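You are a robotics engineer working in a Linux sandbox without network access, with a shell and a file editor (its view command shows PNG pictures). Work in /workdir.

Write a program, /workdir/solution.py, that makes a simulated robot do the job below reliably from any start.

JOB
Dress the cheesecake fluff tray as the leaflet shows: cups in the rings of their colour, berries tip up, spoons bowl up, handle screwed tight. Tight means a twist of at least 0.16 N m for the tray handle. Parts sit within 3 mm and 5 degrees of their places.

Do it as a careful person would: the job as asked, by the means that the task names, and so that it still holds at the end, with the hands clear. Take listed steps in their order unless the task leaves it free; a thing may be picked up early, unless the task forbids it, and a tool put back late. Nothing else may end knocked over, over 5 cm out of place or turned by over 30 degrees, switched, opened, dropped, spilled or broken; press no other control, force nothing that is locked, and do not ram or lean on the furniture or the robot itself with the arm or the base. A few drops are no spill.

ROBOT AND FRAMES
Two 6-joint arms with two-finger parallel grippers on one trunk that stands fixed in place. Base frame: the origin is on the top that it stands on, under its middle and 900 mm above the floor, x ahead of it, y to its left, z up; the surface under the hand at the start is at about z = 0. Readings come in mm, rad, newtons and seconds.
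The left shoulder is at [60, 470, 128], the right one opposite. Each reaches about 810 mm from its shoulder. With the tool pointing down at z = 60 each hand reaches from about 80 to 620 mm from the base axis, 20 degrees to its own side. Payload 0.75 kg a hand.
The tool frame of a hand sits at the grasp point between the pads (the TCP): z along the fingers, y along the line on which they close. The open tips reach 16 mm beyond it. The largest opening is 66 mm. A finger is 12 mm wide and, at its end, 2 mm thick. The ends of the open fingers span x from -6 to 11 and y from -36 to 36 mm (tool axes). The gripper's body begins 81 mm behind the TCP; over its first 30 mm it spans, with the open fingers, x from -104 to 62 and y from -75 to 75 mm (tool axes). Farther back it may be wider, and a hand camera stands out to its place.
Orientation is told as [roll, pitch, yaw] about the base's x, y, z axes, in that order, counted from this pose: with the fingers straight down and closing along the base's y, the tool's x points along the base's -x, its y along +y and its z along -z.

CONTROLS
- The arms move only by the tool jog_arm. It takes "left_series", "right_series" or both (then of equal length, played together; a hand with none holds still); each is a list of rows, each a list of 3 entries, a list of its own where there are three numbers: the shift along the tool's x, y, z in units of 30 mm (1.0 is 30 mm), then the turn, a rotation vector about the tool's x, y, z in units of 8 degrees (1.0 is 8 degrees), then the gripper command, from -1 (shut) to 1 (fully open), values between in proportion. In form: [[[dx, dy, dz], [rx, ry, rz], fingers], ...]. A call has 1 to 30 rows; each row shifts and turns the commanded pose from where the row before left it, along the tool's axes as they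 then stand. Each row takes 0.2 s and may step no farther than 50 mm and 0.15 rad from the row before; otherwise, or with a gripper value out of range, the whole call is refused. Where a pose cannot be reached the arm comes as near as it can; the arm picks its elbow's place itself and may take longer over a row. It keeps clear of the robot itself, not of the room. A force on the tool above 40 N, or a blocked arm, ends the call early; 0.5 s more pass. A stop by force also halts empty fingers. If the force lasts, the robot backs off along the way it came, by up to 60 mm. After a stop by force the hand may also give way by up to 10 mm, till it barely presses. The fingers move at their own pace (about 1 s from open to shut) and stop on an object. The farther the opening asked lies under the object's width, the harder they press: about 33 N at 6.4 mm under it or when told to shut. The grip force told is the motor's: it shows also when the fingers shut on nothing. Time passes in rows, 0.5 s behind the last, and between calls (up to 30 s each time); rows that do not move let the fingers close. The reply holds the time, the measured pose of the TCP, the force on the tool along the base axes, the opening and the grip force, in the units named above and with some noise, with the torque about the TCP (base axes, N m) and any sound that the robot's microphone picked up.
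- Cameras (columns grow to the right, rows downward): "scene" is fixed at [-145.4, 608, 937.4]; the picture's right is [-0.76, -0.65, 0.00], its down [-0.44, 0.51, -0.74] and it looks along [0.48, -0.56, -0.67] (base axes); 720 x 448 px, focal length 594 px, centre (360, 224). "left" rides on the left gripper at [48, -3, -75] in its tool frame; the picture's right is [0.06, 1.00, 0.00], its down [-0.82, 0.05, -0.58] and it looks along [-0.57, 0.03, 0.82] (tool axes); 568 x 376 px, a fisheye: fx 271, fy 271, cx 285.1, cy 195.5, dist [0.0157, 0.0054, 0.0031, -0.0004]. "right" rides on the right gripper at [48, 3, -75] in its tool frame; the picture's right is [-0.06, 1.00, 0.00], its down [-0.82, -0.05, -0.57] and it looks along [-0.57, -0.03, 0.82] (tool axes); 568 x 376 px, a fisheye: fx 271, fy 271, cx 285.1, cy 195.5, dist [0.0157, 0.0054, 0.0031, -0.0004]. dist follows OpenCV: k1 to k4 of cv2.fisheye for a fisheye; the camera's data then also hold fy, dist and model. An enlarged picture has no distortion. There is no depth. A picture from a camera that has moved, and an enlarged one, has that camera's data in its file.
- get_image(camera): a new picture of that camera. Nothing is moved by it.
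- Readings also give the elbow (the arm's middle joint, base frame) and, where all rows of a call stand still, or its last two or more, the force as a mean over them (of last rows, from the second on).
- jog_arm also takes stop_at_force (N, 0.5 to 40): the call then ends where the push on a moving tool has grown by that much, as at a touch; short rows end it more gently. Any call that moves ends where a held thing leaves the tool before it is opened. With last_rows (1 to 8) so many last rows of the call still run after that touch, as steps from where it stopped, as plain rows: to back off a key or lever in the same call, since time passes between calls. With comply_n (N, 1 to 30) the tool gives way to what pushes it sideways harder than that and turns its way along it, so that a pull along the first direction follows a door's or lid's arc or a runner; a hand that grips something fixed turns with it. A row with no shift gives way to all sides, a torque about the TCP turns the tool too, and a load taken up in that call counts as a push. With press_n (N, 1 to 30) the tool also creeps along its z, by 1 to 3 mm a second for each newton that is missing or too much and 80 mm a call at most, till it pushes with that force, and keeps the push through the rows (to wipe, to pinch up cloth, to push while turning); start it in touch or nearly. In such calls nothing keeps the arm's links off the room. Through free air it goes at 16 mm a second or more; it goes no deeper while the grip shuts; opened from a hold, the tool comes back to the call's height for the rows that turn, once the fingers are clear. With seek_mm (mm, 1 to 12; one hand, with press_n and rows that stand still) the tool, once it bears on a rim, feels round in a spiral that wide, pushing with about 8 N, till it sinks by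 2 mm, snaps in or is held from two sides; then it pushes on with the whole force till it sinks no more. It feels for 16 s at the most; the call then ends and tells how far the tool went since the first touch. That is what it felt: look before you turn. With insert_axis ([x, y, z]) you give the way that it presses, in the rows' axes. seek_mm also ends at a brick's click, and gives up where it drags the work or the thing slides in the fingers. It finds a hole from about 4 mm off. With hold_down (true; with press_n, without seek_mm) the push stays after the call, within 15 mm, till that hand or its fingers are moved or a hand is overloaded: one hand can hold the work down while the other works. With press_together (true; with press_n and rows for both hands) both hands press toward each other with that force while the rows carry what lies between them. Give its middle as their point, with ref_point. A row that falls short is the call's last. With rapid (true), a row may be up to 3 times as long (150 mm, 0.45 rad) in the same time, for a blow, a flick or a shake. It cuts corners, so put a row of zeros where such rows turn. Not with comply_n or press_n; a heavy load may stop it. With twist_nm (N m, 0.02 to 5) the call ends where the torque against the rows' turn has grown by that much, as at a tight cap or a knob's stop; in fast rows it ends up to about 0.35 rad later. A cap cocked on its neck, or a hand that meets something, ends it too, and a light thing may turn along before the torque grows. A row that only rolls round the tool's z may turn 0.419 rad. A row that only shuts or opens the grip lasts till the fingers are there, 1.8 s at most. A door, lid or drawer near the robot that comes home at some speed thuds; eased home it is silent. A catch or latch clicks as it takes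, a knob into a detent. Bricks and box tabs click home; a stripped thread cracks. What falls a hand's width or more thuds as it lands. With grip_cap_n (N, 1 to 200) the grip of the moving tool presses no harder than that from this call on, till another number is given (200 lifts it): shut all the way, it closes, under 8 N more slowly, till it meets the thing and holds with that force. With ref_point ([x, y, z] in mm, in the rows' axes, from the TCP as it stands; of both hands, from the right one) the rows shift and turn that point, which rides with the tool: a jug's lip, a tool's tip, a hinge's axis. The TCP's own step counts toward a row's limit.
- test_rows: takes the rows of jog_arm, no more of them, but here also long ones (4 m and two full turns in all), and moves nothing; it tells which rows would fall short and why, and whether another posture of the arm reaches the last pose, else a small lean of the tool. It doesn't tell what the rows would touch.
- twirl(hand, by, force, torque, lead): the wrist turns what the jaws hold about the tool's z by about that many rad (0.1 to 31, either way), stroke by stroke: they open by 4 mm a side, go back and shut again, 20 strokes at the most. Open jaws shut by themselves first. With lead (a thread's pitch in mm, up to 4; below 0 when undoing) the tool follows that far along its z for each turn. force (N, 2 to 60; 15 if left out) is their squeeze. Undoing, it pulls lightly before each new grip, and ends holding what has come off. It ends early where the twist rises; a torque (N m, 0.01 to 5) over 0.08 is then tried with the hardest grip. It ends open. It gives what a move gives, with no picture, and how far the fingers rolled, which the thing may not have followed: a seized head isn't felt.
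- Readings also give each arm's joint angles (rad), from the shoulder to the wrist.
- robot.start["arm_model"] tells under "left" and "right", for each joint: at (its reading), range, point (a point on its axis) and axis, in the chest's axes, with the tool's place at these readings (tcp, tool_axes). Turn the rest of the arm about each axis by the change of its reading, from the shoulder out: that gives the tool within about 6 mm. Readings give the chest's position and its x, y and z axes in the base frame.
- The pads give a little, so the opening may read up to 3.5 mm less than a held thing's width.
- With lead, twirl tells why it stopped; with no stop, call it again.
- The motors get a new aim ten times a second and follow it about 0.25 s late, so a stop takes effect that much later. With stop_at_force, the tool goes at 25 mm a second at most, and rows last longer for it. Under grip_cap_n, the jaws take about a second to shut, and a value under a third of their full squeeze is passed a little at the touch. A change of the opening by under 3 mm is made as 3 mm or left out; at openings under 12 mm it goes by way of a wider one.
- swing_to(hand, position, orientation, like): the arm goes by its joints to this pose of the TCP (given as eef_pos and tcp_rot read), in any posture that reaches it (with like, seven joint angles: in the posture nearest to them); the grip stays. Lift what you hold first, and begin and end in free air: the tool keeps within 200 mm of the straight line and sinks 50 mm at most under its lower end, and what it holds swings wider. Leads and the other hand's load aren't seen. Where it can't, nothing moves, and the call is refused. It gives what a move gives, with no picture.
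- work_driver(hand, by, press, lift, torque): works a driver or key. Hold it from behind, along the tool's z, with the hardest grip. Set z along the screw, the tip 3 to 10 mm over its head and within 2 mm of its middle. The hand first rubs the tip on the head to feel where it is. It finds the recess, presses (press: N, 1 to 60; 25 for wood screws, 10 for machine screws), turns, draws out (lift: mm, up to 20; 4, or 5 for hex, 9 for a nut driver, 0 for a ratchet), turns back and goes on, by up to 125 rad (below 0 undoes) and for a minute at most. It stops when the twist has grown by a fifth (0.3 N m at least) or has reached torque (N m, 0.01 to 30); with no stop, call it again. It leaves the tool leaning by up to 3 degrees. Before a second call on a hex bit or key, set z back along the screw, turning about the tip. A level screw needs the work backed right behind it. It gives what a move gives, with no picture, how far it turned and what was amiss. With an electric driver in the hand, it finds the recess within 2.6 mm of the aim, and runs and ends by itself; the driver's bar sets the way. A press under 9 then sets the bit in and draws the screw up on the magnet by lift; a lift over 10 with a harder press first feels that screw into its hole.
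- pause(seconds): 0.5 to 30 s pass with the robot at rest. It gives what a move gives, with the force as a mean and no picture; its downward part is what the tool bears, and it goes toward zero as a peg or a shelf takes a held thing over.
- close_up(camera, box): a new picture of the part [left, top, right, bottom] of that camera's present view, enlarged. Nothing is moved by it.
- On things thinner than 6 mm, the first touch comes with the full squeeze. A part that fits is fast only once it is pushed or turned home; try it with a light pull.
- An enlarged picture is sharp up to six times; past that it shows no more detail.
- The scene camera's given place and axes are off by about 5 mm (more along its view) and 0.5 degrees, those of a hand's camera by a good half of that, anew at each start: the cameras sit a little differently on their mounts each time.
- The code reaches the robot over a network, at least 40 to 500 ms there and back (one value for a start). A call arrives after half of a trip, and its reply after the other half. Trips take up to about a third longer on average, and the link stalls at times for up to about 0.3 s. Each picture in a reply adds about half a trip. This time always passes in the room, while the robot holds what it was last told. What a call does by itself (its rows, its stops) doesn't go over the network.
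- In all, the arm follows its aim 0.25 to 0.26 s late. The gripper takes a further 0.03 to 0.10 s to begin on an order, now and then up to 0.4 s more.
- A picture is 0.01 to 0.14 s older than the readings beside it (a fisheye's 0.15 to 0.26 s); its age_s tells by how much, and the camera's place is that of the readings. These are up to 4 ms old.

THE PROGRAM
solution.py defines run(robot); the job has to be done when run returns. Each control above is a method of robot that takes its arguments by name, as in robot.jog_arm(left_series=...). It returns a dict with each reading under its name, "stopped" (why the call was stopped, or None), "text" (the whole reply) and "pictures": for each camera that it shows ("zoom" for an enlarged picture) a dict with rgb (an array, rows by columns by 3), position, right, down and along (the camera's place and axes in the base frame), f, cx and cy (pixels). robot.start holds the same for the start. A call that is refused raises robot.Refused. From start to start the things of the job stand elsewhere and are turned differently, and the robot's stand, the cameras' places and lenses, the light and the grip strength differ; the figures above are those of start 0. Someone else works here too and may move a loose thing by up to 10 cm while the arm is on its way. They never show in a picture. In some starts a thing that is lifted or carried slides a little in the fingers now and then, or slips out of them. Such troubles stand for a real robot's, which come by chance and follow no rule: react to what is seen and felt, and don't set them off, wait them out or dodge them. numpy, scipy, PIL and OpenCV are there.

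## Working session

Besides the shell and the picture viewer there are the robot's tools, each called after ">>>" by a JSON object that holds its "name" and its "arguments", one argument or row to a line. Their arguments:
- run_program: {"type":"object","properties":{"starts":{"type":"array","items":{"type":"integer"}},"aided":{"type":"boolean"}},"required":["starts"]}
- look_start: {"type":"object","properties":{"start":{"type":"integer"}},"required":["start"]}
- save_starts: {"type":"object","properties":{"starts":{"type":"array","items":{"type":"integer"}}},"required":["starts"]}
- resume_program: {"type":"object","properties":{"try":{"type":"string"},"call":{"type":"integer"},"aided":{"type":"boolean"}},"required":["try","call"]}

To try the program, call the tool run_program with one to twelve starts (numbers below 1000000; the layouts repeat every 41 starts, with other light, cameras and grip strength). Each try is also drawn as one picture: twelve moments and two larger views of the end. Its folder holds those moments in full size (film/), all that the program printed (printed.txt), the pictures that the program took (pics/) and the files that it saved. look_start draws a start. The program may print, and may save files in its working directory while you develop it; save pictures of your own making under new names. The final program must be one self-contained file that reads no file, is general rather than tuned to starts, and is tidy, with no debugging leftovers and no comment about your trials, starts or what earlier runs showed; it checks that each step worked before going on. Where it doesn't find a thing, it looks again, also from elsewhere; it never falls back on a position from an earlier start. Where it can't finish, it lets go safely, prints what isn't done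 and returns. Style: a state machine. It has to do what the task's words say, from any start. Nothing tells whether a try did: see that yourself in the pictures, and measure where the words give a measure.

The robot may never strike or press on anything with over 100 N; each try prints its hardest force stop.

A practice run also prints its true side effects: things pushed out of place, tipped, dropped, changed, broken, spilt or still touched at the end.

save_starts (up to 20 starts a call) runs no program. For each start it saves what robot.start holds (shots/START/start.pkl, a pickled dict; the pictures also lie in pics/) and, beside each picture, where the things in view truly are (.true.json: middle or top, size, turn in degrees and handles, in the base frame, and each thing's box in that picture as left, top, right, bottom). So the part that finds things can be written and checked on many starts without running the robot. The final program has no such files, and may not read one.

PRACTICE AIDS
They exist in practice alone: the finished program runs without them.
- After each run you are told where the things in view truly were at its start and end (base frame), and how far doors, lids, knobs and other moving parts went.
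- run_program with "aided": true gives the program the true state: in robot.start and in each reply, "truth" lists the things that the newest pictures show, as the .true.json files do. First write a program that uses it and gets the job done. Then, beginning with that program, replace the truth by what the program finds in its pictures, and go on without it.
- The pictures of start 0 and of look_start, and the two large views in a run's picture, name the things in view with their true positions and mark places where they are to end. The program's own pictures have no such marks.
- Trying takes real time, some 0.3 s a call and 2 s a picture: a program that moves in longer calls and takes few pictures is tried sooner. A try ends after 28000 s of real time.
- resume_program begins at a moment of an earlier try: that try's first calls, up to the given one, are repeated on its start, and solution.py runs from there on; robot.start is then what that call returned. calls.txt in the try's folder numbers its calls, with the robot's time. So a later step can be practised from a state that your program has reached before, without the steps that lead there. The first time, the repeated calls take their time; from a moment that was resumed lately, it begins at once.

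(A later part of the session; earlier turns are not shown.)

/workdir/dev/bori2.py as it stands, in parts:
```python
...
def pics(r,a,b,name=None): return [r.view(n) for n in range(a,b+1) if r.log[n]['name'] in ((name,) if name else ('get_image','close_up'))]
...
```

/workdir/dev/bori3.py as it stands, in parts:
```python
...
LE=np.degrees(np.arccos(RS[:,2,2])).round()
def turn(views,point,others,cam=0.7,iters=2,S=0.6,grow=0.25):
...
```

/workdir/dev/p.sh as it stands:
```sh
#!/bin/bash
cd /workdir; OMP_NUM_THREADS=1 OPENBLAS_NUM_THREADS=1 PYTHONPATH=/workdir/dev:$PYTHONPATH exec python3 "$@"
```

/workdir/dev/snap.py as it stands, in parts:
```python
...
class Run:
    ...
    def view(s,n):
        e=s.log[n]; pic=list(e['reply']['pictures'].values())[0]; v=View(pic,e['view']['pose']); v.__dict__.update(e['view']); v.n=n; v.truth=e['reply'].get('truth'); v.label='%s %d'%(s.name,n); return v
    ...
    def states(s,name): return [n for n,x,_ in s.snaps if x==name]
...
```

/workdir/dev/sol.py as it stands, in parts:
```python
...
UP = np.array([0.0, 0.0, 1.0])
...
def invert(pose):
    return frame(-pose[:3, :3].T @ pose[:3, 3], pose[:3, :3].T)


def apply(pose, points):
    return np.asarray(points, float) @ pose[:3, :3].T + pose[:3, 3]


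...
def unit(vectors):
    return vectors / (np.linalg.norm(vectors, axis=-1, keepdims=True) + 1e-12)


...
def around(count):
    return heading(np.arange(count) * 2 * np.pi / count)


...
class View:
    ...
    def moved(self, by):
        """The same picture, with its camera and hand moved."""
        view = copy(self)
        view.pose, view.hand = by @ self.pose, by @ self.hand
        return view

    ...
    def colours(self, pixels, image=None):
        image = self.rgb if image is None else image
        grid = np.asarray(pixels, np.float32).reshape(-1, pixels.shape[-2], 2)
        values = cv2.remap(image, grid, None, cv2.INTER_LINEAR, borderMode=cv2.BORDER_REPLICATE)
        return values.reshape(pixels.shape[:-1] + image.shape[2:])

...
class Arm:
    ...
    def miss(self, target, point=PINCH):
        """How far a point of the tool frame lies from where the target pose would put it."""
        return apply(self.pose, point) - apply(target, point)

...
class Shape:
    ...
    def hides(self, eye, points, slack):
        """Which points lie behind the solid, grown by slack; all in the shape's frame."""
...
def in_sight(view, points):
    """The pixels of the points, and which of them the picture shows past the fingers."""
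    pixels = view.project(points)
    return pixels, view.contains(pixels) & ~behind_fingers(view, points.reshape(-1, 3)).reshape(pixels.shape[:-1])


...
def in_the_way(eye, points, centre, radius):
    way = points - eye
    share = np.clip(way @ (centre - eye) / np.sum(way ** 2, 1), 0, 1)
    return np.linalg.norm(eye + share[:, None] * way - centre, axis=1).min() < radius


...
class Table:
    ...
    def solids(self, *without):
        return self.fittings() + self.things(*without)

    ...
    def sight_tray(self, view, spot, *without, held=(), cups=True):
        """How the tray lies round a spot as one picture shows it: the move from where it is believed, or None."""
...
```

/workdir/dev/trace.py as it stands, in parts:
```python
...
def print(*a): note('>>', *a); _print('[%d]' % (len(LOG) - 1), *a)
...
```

View /tmp/v.png

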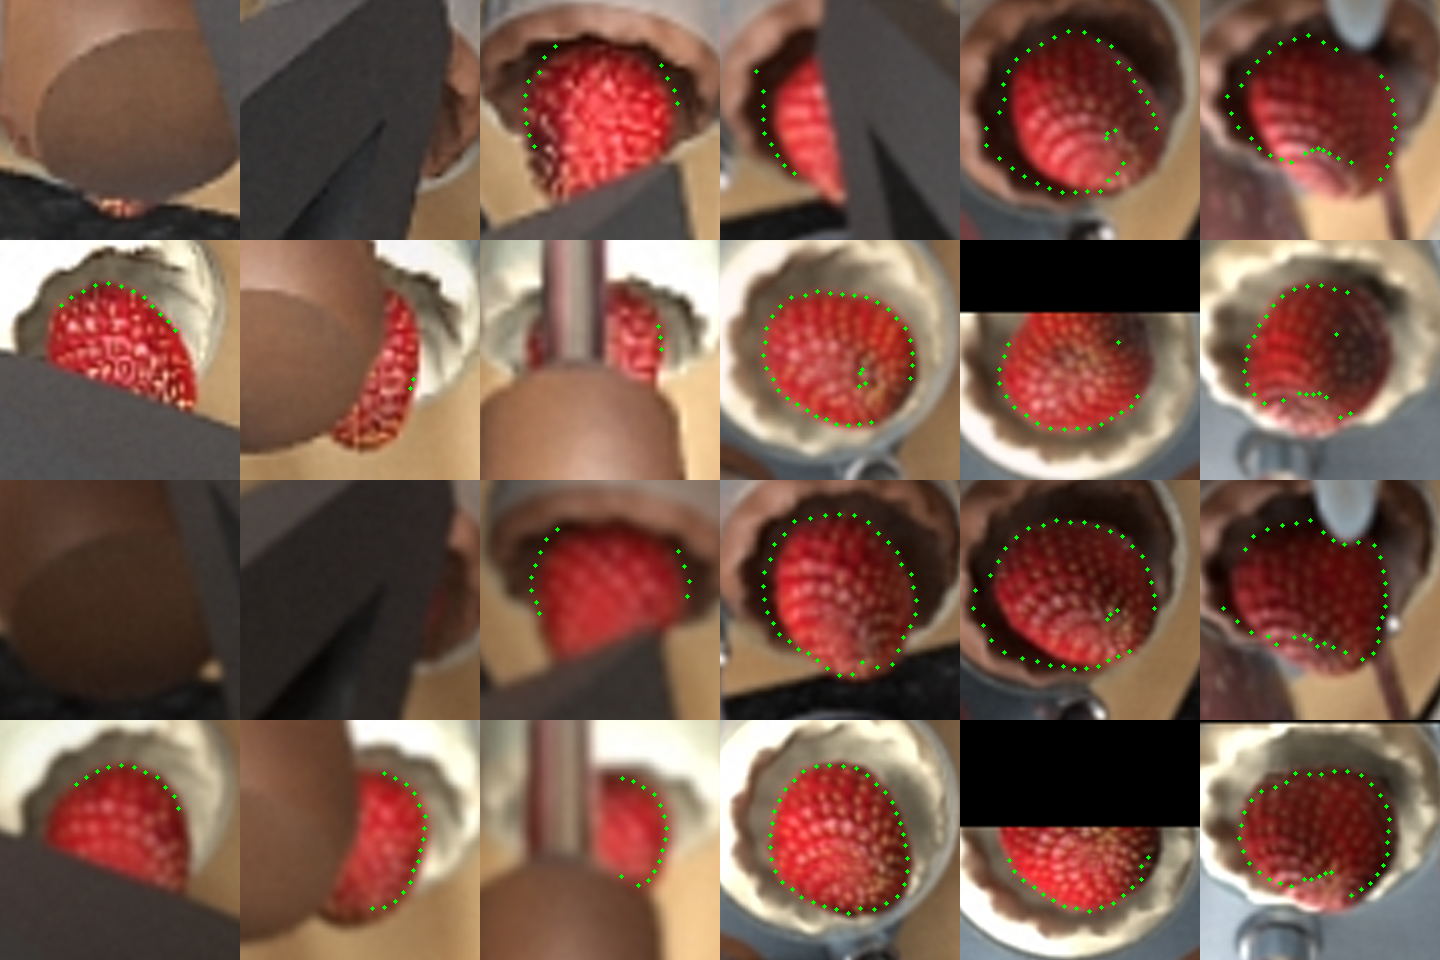

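```bash
cd /workdir && cat > dev/bori4.py <<'E'
from bori3 import *
import bori3,bori2
PAR={}
def mask(view):
    rgb=cv2.GaussianBlur(view.rgb,(0,0),0.6); L=np.log(rgb+PAR['eps']); f=L[...,0]-L[...,1]-PAR['gb']*np.maximum(L[...,1]-L[...,2],0)
    m=np.clip((f-PAR['lo'])/0.6,0,1); size=2*int(view.focal/100)+1
    return cv2.morphologyEx(m,cv2.MORPH_CLOSE,cv2.getStructuringElement(cv2.MORPH_ELLIPSE,(size,size)))
def planes(view,point,others):
    sight=unit(point-view.eye); u=unit(np.cross(sight,view.pose[:3,0])); K=36
    spokes=around(K)[:,:2]@np.array([u,np.cross(sight,u)])
    radii=np.arange(7,23,0.25)
    pts=point+radii[None,:,None]*spokes[:,None]
    px,shown=in_sight(view,pts)
    key=tuple(PAR.values())
    if view.fields.get('k')!=key: view.red=mask(view); view.fields['k']=key
    red=view.colours(px,view.red)
    if PAR['mode']==0: k=np.cumsum(red-0.5,1).argmax(1); st=np.ones(K)
    else:
        g=-gaussian_filter1d(red,PAR['mode'],axis=1,order=1); tot=np.cumsum(red-0.4,1); g=g+0.004*(tot-tot.max(1,keepdims=True)); k=g.argmax(1)
    ok=(k>2)&(k<len(radii)-3)
    rim=pts[np.arange(K),k]
    ok&=shown[np.arange(K),np.minimum(k+6,len(radii)-1)]
    for shape,pose in others:
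        if in_the_way(view.eye,rim,pose[:3,3]+pose[:3,2]*shape.height/2,np.hypot(shape.radius,shape.height/2)+2+60*shape.red):
            far=rim+(60*unit(rim-view.eye) if shape.red else -8*sight)
            ok&=~shape.hides(*(apply(invert(pose),p) for p in (view.eye,far)),1.5)
    n=unit(np.cross(np.roll(rim,1,0)-view.eye,np.roll(rim,-1,0)-view.eye)); n*=np.sign(np.sum(n*spokes,1))[:,None]
    ok&=np.roll(ok,1)&np.roll(ok,-1)
    return n[ok],np.sum(n*rim,1)[ok],rim[ok]
bori3.planes=planes
if __name__=='__main__':
    cases=[]
    def slim(V):
        for v in V: v.truth=None
        return V
    for name in ('024_start7','024_start4','024_start6','024_start12'):
      r=Run(name)
      for n0 in r.states('inspect'):
        if name[-1]=='7' and not 950<n0<1000 or name[-1]!='7' and n0!=r.states('inspect')[-2]: continue
        j=r.job(n0,'inspect'); end=[x[0] for x in r.snaps if x[0]>n0][0]; V=pics(r,n0+1,end,'get_image')
        V=[v.moved(invert(j.table.sight_tray(v,j.table.tray[:3,3],cups=False))) for v in V]
        for i,s in enumerate(j.table.seats[12:18]):
            if s.part and not(name[-1]=='7' and n0>980 and i<5): cases.append((name[-1]=='7' and i==5,V,s.part.pose[:3,3]+UP*13,j.table.solids(s.part)))
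      if name[-1]=='7':
        cases.append((True,pics(r,1132,1145),np.array((405,15,146.)),r.job(1117,'search').table.solids()))
        cases.append((False,pics(r,442,447),np.array((285,-222,77.)),r.job(435,'search').table.solids()))
    del r
    for eps,gb,lo,mode in ((8,0,.35,0),(8,1,.2,0),(15,.7,.15,0),(8,0,.35,3),(8,1,.2,3),(15,.7,.15,3)):
        PAR.update(eps=eps,gb=gb,lo=lo,mode=mode); up=[];tl=[]
        for t,V,pt,o in cases:
            _,c,n=turn(V,pt,o); (tl if t else up).append((c[LE<=12].min(),c[LE>=36].min()))
        up=np.array(up); print(PAR,'cost %.2f'%np.median(up[:,0]),'ratio',np.sort(up[:,1]/up[:,0])[[0,1,2,5,12]].round(2).tolist(),'tilted',[round(b/a,2) for a,b in tl],flush=True)
E
time bash dev/p.sh dev/bori4.py 2>&1 | sed 's/np.float64//g'
```

```text
{'eps': 8, 'gb': 0, 'lo': 0.35, 'mode': 0} cost 1.03 ratio [0.76, 0.8, 0.89, 0.92, 0.96] tilted [(0.57), (0.47), (0.52)]
{'eps': 8, 'gb': 1, 'lo': 0.2, 'mode': 0} cost 1.26 ratio [0.72, 0.74, 0.76, 0.83, 0.91] tilted [(0.77), (0.74), (0.59)]
{'eps': 15, 'gb': 0.7, 'lo': 0.15, 'mode': 0} cost 1.07 ratio [0.68, 0.72, 0.74, 0.83, 0.95] tilted [(0.67), (0.77), (0.6)]
{'eps': 8, 'gb': 0, 'lo': 0.35, 'mode': 3} cost 1.06 ratio [0.81, 0.92, 0.92, 0.97, 1.05] tilted [(0.49), (0.48), (0.62)]
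{'eps': 8, 'gb': 1, 'lo': 0.2, 'mode': 3} cost 1.06 ratio [0.83, 0.83, 0.85, 0.9, 0.97] tilted [(0.86), (0.73), (0.77)]
{'eps': 15, 'gb': 0.7, 'lo': 0.15, 'mode': 3} cost 0.84 ratio [0.84, 0.85, 0.85, 0.9, 1.04] tilted [(0.79), (0.7), (0.75)]
real	0m48.205s
user	0m45.686s
sys	0m2.530s
```

```bash
cd /workdir && python3 - <<'E'
import re,glob,numpy as np
rows=[]
for f in sorted(glob.glob('runs/024_*/notes.txt')):
    kind=None;miss=None;nud=False
    for l in open(f):
        w=l.split()
        if len(w)>2 and w[1]=='approach': kind=w[2]; nud=True; 
        if len(w)>1 and w[1]=='carry': nud=False
        if len(w)>1 and w[1]=='width': tilt=float(w[-1])
        if len(w)>1 and w[1]=='miss': miss=[float(x) for x in re.findall(r'-?\d+\.?\d*',l.split('miss')[1])]
        if ' judge be' in l and miss and kind=='berry':
            v=[float(x) for x in re.findall(r'-?\d+\.?\d*',l.split('judge be')[1].split('true')[0])]
            rows.append((f[9:17],nud,tilt,*miss[:3],miss[8],v[2],v[3],v[4])); miss=None
for r in sorted(rows,key=lambda r:r[5]): print('%s %s t%2.0f miss %5.1f %5.1f %5.1f Fz %5.1f sc %.2f off %5.1f %5.1f'%(r[0][5:7],'N' if r[1] else ' ',*r[2:]),end=' || ' if sorted(rows,key=lambda r:r[5]).index(r)%2==0 else '\n')
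E
```

```text
3/   t24 miss  -0.5  -0.5  -1.2 Fz   7.1 sc 0.93 off  -1.3  -1.4 || 6/   t24 miss   0.7   0.0  -1.2 Fz  -0.8 sc 0.89 off  -0.4  -0.9
6/   t25 miss  -0.3  -0.0  -1.0 Fz   3.3 sc 0.77 off  -1.5   1.9 || 7/ N t36 miss  -0.0   0.1  -0.9 Fz   5.6 sc 0.78 off  -1.5   1.4
12   t24 miss  -0.2   0.4  -0.8 Fz   3.5 sc 0.77 off  -0.7  -0.8 || 3/   t24 miss   0.0   1.2  -0.7 Fz   5.5 sc 0.85 off  -0.5  -0.3
7/ N t37 miss  -0.0   0.2  -0.6 Fz   3.3 sc 0.87 off  -0.6  -0.4 || 10   t24 miss   0.1  -0.4  -0.5 Fz   7.6 sc 0.91 off  -1.4  -1.0
6/   t24 miss  -0.4  -0.1  -0.4 Fz   3.0 sc 0.89 off  -0.6  -1.2 || 10 N t31 miss   0.5  -0.4  -0.3 Fz   9.6 sc 0.83 off   0.2  -0.0
12   t24 miss   0.5   0.5  -0.3 Fz   8.1 sc 0.94 off   0.3  -0.3 || 3/   t24 miss   0.6  -0.3  -0.3 Fz   4.1 sc 0.91 off  -0.7  -1.0
3/ N t25 miss   0.2   0.3  -0.2 Fz   6.0 sc 0.94 off   0.2  -0.2 || 6/ N t24 miss   0.4   0.0  -0.2 Fz   7.3 sc 0.82 off   0.1  -0.1
7/ N t24 miss  -0.6  -0.1  -0.2 Fz   9.0 sc 0.93 off   0.2   0.3 || 3/   t24 miss   0.2   0.6  -0.1 Fz   4.6 sc 0.82 off  -0.4  -0.0
4/ N t24 miss   0.3   0.4  -0.1 Fz   3.6 sc 0.81 off   0.1  -0.6 || 5/   t23 miss  -0.2   0.5  -0.1 Fz  11.4 sc 0.83 off  -1.1  -0.8
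7/ N t37 miss  -0.2   0.8  -0.1 Fz   2.0 sc 0.83 off  -0.5   3.7 || 6/ N t25 miss   0.7   0.0   0.0 Fz   8.3 sc 0.95 off   0.2   0.9
10   t24 miss  -0.4  -0.4   0.1 Fz   8.6 sc 0.90 off  -1.9  -1.3 || 2/ N t38 miss  -0.1   0.8   0.1 Fz   1.0 sc 0.90 off  -0.0   0.3
7/   t38 miss  -0.9  -0.2   0.2 Fz   3.2 sc 0.60 off   4.1   2.6 || 7/   t38 miss   0.6  -0.5   0.3 Fz   1.1 sc 0.97 off   1.8   0.9
7/   t25 miss   0.5   0.5   0.4 Fz   2.3 sc 0.91 off  -0.6  -0.7 || 10 N t24 miss   0.5   0.0   0.5 Fz   3.0 sc 0.91 off   0.4  -0.3
12   t24 miss  -0.4   0.2   0.5 Fz   3.2 sc 0.91 off  -3.0   0.0 || 4/   t24 miss  -0.3   0.3   0.5 Fz   5.2 sc 0.92 off  -0.9  -0.8
5/   t24 miss   0.2   0.3   0.5 Fz   3.4 sc 0.82 off  -1.0  -1.0 || 5/   t24 miss   0.4   0.4   0.5 Fz   5.7 sc 0.89 off  -1.1  -0.4
6/ N t25 miss  -0.2  -0.8   0.5 Fz   2.1 sc 0.83 off   1.2   1.0 || 7/   t24 miss   0.6   0.3   0.5 Fz   3.6 sc 0.91 off  -1.3  -0.0
2/   t24 miss   0.6  -0.1   0.6 Fz   3.2 sc 0.87 off   2.8  -0.6 || 4/   t24 miss  -0.4   0.0   0.6 Fz   2.7 sc 0.89 off  -0.7  -0.0
6/   t24 miss   0.8   0.1   0.6 Fz   4.8 sc 0.95 off  -1.0  -0.5 || 7/   t38 miss   0.2   0.1   0.6 Fz   3.3 sc 0.89 off  -2.6  -2.3
3/   t24 miss   0.1   0.1   0.8 Fz   6.6 sc 0.93 off  -1.3  -0.7 || 4/   t24 miss  -0.4   0.8   0.8 Fz   1.6 sc 0.83 off  -2.3  -1.0
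6/   t24 miss   0.2   0.3   0.8 Fz   4.9 sc 0.97 off   0.9   0.4 || 12 N t23 miss  -0.2   0.7   1.0 Fz   1.6 sc 0.91 off   1.3   0.3
2/   t24 miss   0.4   0.3   1.0 Fz   3.2 sc 0.86 off   1.4  -1.0 || 2/ N t24 miss   0.1   0.2   1.0 Fz   1.5 sc 0.92 off   1.0   0.3
7/   t24 miss  -0.3  -0.6   1.0 Fz   5.2 sc 0.94 off  -1.3   1.0 || 10   t24 miss   0.1   0.2   1.1 Fz   6.3 sc 0.82 off  -0.7  -0.9
12   t24 miss  -0.4   0.6   1.1 Fz   4.0 sc 0.84 off  -1.7  -0.3 || 2/   t31 miss   0.5   0.4   1.1 Fz   3.1 sc 0.91 off   0.3  -0.6
4/   t24 miss   0.5   0.7   1.1 Fz   9.7 sc 0.93 off   1.8  -0.4 || 10   t24 miss   0.4   0.1   1.4 Fz   7.5 sc 0.94 off  -0.2   0.3
12   t24 miss   0.0  -0.6   1.4 Fz   5.6 sc 0.92 off  -0.4  -1.2 || 4/ N t23 miss  -0.2  -0.1   1.4 Fz   3.0 sc 0.89 off  -0.4   0.8
4/   t24 miss   0.1  -0.0   1.5 Fz   1.8 sc 0.82 off  -2.0  -0.6 || 5/   t24 miss   0.6   0.3   1.5 Fz   9.0 sc 0.97 off   1.1   0.1
6/   t24 miss  -0.7   0.2   1.5 Fz   3.0 sc 0.83 off   0.8   0.2 || 2/   t38 miss  -0.3   0.3   1.6 Fz   1.7 sc 0.91 off   0.9  -2.6
4/   t24 miss  -0.4   0.2   1.6 Fz   5.3 sc 0.94 off  -0.5   0.9 || 12   t24 miss   0.8   0.2   1.8 Fz   8.5 sc 0.94 off   1.2  -0.6
3/   t24 miss  -0.0   0.8   1.8 Fz   3.8 sc 0.95 off  -0.8   0.3 || 2/   t23 miss   0.6   0.6   1.9 Fz   9.1 sc 0.95 off   0.7  -0.6
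2/ N t38 miss  -0.1   0.6   2.0 Fz   2.1 sc 0.92 off  -1.5   0.7 || 7/   t24 miss   0.6   0.0   2.0 Fz   6.6 sc 0.95 off   1.0   0.3
10   t31 miss   0.4   0.4   2.2 Fz   2.4 sc 0.86 off  -1.4  -0.2 || 6/   t24 miss  -0.0   0.2   2.2 Fz   3.1 sc 0.90 off   1.1   0.1
5/   t24 miss  -0.7   0.5   2.8 Fz   3.3 sc 0.81 off  -2.5   0.4 || 2/ N t25 miss  -0.2   0.4   3.0 Fz   2.2 sc 0.88 off  -0.4   0.3
5/   t23 miss  -0.2   0.6   3.0 Fz   3.5 sc 0.79 off  -0.8   1.6 || 10   t24 miss   0.0   0.9   3.1 Fz   2.8 sc 0.96 off  -0.6   2.6
7/ N t37 miss   0.6   0.4   3.2 Fz   3.1 sc 0.76 off  -0.4   0.9 || 7/ N t25 miss   0.5  -0.3   3.5 Fz   1.1 sc 0.67 off   6.4   3.7
10 N t24 miss   0.6   0.2   3.6 Fz   2.2 sc 0.95 off  -0.3  -0.3 || 
```

```bash
cd /workdir && ls && wc -l src/* && cat src/10_geometry.py src/20_view.py
```

```text
data
dev
pics
runs
shots
solution.py
src
src_022
src_023
start0
   125 src/10_geometry.py
   133 src/20_view.py
   317 src/30_arm.py
   109 src/40_tray.py
   303 src/45_shapes.py
   102 src/47_scan.py
   148 src/50_room.py
   340 src/60_parts.py
   731 src/70_job.py
  2308 total
from contextlib import suppress
from copy import copy
from itertools import islice, product

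import cv2
import numpy as np
from scipy.ndimage import gaussian_filter1d, maximum_filter
from scipy.optimize import linear_sum_assignment
from scipy.spatial.distance import cdist
from scipy.spatial.transform import Rotation

UP = np.array([0.0, 0.0, 1.0])
HAND_DOWN = np.diag([-1.0, 1.0, -1.0])


class Trouble(Exception):
    """A step did not work and cannot be put right where it stands."""


class TrayMoved(Trouble):
    """The tray is not seen where it is believed to be."""


# ---------------------------------------------------------------- geometry

def rot(vector):
    return cv2.Rodrigues(np.asarray(vector, float))[0]


def rotvec(matrix):
    return Rotation.from_matrix(matrix).as_rotvec()


def frame(position, rotation=None):
    pose = np.eye(4)
    pose[:3, 3] = position
    if rotation is not None:
        pose[:3, :3] = rotation
    return pose


def invert(pose):
    return frame(-pose[:3, :3].T @ pose[:3, 3], pose[:3, :3].T)


def apply(pose, points):
    return np.asarray(points, float) @ pose[:3, :3].T + pose[:3, 3]


def nudge(pose, twist):
    """The pose shifted by twist[:3] and turned about its own origin by twist[3:]."""
    return frame(pose[:3, 3] + twist[:3], rot(twist[3:]) @ pose[:3, :3])


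def shifted(pose, by):
    return frame(pose[:3, 3] + by, pose[:3, :3])


def difference(pose, origin):
    """The twist that nudges origin into pose."""
    return np.r_[pose[:3, 3] - origin[:3, 3], rotvec(pose[:3, :3] @ origin[:3, :3].T)]


def unit(vectors):
    return vectors / (np.linalg.norm(vectors, axis=-1, keepdims=True) + 1e-12)


def heading(angle):
    return np.stack([np.cos(angle), np.sin(angle), np.zeros_like(angle)], -1)


def bearing(vector):
    return np.arctan2(vector[1], vector[0])


def wrap(angle):
    return (angle + np.pi) % (2 * np.pi) - np.pi


def span(a, b):
    """Distance in plan."""
    return float(np.hypot(a[0] - b[0], a[1] - b[1]))


def around(count):
    return heading(np.arange(count) * 2 * np.pi / count)


def lean(pose):
    """The angle between a pose's z axis and the vertical."""
    return float(np.arccos(np.clip(pose[2, 2], -1, 1)))


def upright(pose):
    """The pose with its lean taken out."""
    return frame(pose[:3, 3], rot(unit(np.cross(pose[:3, 2], UP)) * lean(pose)) @ pose[:3, :3])


def spun(pose, angle):
    """The pose turned about its own z axis."""
    return pose @ frame([0, 0, 0], rot(UP * angle))


def hand_rotation(azimuth, tilt):
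    """Fingers leaning by tilt from straight down toward azimuth, closing level."""
    return rot(UP * azimuth) @ rot([0.0, -tilt, 0.0]) @ HAND_DOWN


def facing(tool):
    """The level way in which a hand leans."""
    return unit(np.cross(tool[:3, 1], UP))


def orthonormal(columns):
    u, _, vt = np.linalg.svd(np.array(columns, float).T)
    return u @ vt


def lever(offset):
    """Maps a twist about a point to the same twist about a point offset from it."""
    matrix = np.eye(6)
    matrix[:3, 3:] = np.cross(np.eye(3), offset).T
    return matrix


# ---------------------------------------------------------------- pictures

def camera_frame(picture):
    return frame(picture["position"], orthonormal([picture["right"], picture["down"], picture["along"]]))


class View:
    """A picture together with the pose of the camera that took it."""

    def __init__(self, picture, pose):
        self.rgb = np.asarray(picture["rgb"], np.float32)
        self.pose = pose
        self.focal = picture["f"]
        self.centre = np.array([picture["cx"], picture["cy"]]) - 0.5
        self.fisheye = np.array(picture["dist"]) if picture.get("model") == "fisheye" else None
        self.size = np.array(self.rgb.shape[1::-1])
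        self.fields = {}

    @property
    def eye(self):
        return self.pose[:3, 3]

    def moved(self, by):
        """The same picture, with its camera and hand moved."""
        view = copy(self)
        view.pose, view.hand = by @ self.pose, by @ self.hand
        return view

    def _stretch(self, angle):
        return 1 + np.polyval(np.r_[self.fisheye[::-1], 0.0], angle ** 2)

    def project(self, points):
        local = (np.asarray(points, float) - self.eye) @ self.pose[:3, :3]
        if self.fisheye is None:
            return local[..., :2] / np.maximum(local[..., 2:], 1e-3) * self.focal + self.centre
        radius = np.hypot(local[..., 0], local[..., 1]) + 1e-9
        angle = np.minimum(np.arctan2(radius, local[..., 2]), 1.8)
        return local[..., :2] * (angle * self._stretch(angle) / radius * self.focal)[..., None] + self.centre

    def ray(self, pixels):
        flat = (np.asarray(pixels, float) - self.centre) / self.focal
        radius = np.linalg.norm(flat, axis=-1, keepdims=True) + 1e-9
        angle = np.arctan(radius)
        if self.fisheye is not None:
            for _ in range(6):
                angle = radius / self._stretch(angle)
        return np.concatenate([flat * np.sin(angle) / radius, np.cos(angle)], -1) @ self.pose[:3, :3].T

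    def hit(self, pixels, height):
        ray = self.ray(pixels)
        return self.eye + ray * ((height - self.eye[2]) / np.minimum(ray[..., 2:], -1e-3))

    def contains(self, pixels, margin=4):
        inside = np.all((pixels >= margin) & (pixels <= self.size - 1 - margin), -1)
        if self.fisheye is not None:
            inside &= np.linalg.norm(pixels - self.centre, axis=-1) < 1.06 * self.focal
        return inside

    def colours(self, pixels, image=None):
        image = self.rgb if image is None else image
        grid = np.asarray(pixels, np.float32).reshape(-1, pixels.shape[-2], 2)
        values = cv2.remap(image, grid, None, cv2.INTER_LINEAR, borderMode=cv2.BORDER_REPLICATE)
        return values.reshape(pixels.shape[:-1] + image.shape[2:])

    def scale(self, point):
        """Pixels per millimetre at a point."""
        return self.focal / np.linalg.norm(point - self.eye)


class Profiles:
    """The colours of a picture along short lines across a model's curves."""

    STEP = 0.5
    PAD = 8

    def __init__(self, view, points, tangents, outward, reach):
        self.points = points
        self.origin = view.project(points)
        along = unit(view.project(points + 0.1 * tangents) - self.origin)
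        self.normal = np.stack([along[:, 1], -along[:, 0]], 1)
        side = np.sum((view.project(points + 0.1 * outward) - self.origin) * self.normal, 1)
        self.normal *= np.where(side < 0, -1.0, 1.0)[:, None]
        steps = int(np.ceil(reach / self.STEP)) + self.PAD
        self.offsets = np.arange(-steps, steps + 1) * self.STEP
        line = self.origin[:, None] + self.offsets[:, None] * self.normal[:, None]
        self.rgb = sum(view.colours(line + k * along[:, None]) for k in (-1, 0, 1)) / 3
        self.in_view = view.contains(self.origin, 6)
        self.taper = np.exp(-0.3 * (self.offsets / reach) ** 2)
        self.taper[:self.PAD] = self.taper[-self.PAD:] = 0

    def slope(self, values):
        """How much the values rise outward across an edge."""
        return gaussian_filter1d(values, 2, axis=1, order=1) * 5

    def best(self, strength):
        """The strongest edge of each line: its pixel, its strength, the colours inside and outside."""
        rows = np.arange(len(strength))
        index = np.clip((strength * self.taper).argmax(1), self.PAD, len(self.offsets) - 1 - self.PAD)
        near = self.rgb[rows[:, None], index[:, None] + np.arange(-5, 6)]
        inside, outside = near[:, 0], near[:, -1]
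        step = outside - inside
        share = np.einsum("nkc,nc->nk", near - inside[:, None], step) / (np.sum(step ** 2, 1)[:, None] + 1e-6)
        shift = np.clip(5.5 - np.clip(share, -0.3, 1.3).sum(1), -2.5, 2.5) * self.STEP
        pixels = self.origin + (self.offsets[index] + shift)[:, None] * self.normal
        return pixels, strength[rows, index], inside, outside


def align(view, pose, points, pixels, normals, spread, prior):
    """Moves a rigid model, about the origin of pose, till its points fall on the edges found for them.

    prior holds the expected size of each part of the twist. Gives the new pose, the
    misfit of each point in pixels and the information matrix of the twist.
    """
    local = apply(invert(pose), points)
    start, stiffness = pose, np.diag(1 / np.asarray(prior, float) ** 2)
    for _ in range(8):
        world = apply(pose, local)
        seen = view.project(world)
        misfit = np.sum((pixels - seen) * normals, 1)
        gradient = np.stack([np.sum((view.project(world + 0.01 * axis) - seen) * normals, 1) / 0.01
                             for axis in np.eye(3)], 1)
        jacobian = np.hstack([gradient, np.cross(world - pose[:3, 3], gradient)])
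        weighted = jacobian.T / (spread ** 2 + misfit ** 2)
        information = weighted @ jacobian
        pull = weighted @ misfit - stiffness @ difference(pose, start)
        pose = nudge(pose, np.linalg.solve(information + stiffness, pull))
    return pose, misfit, information


def warmth(rgb):
    return np.log((rgb[..., 0] + 12) / (rgb[..., 2] + 12))
```

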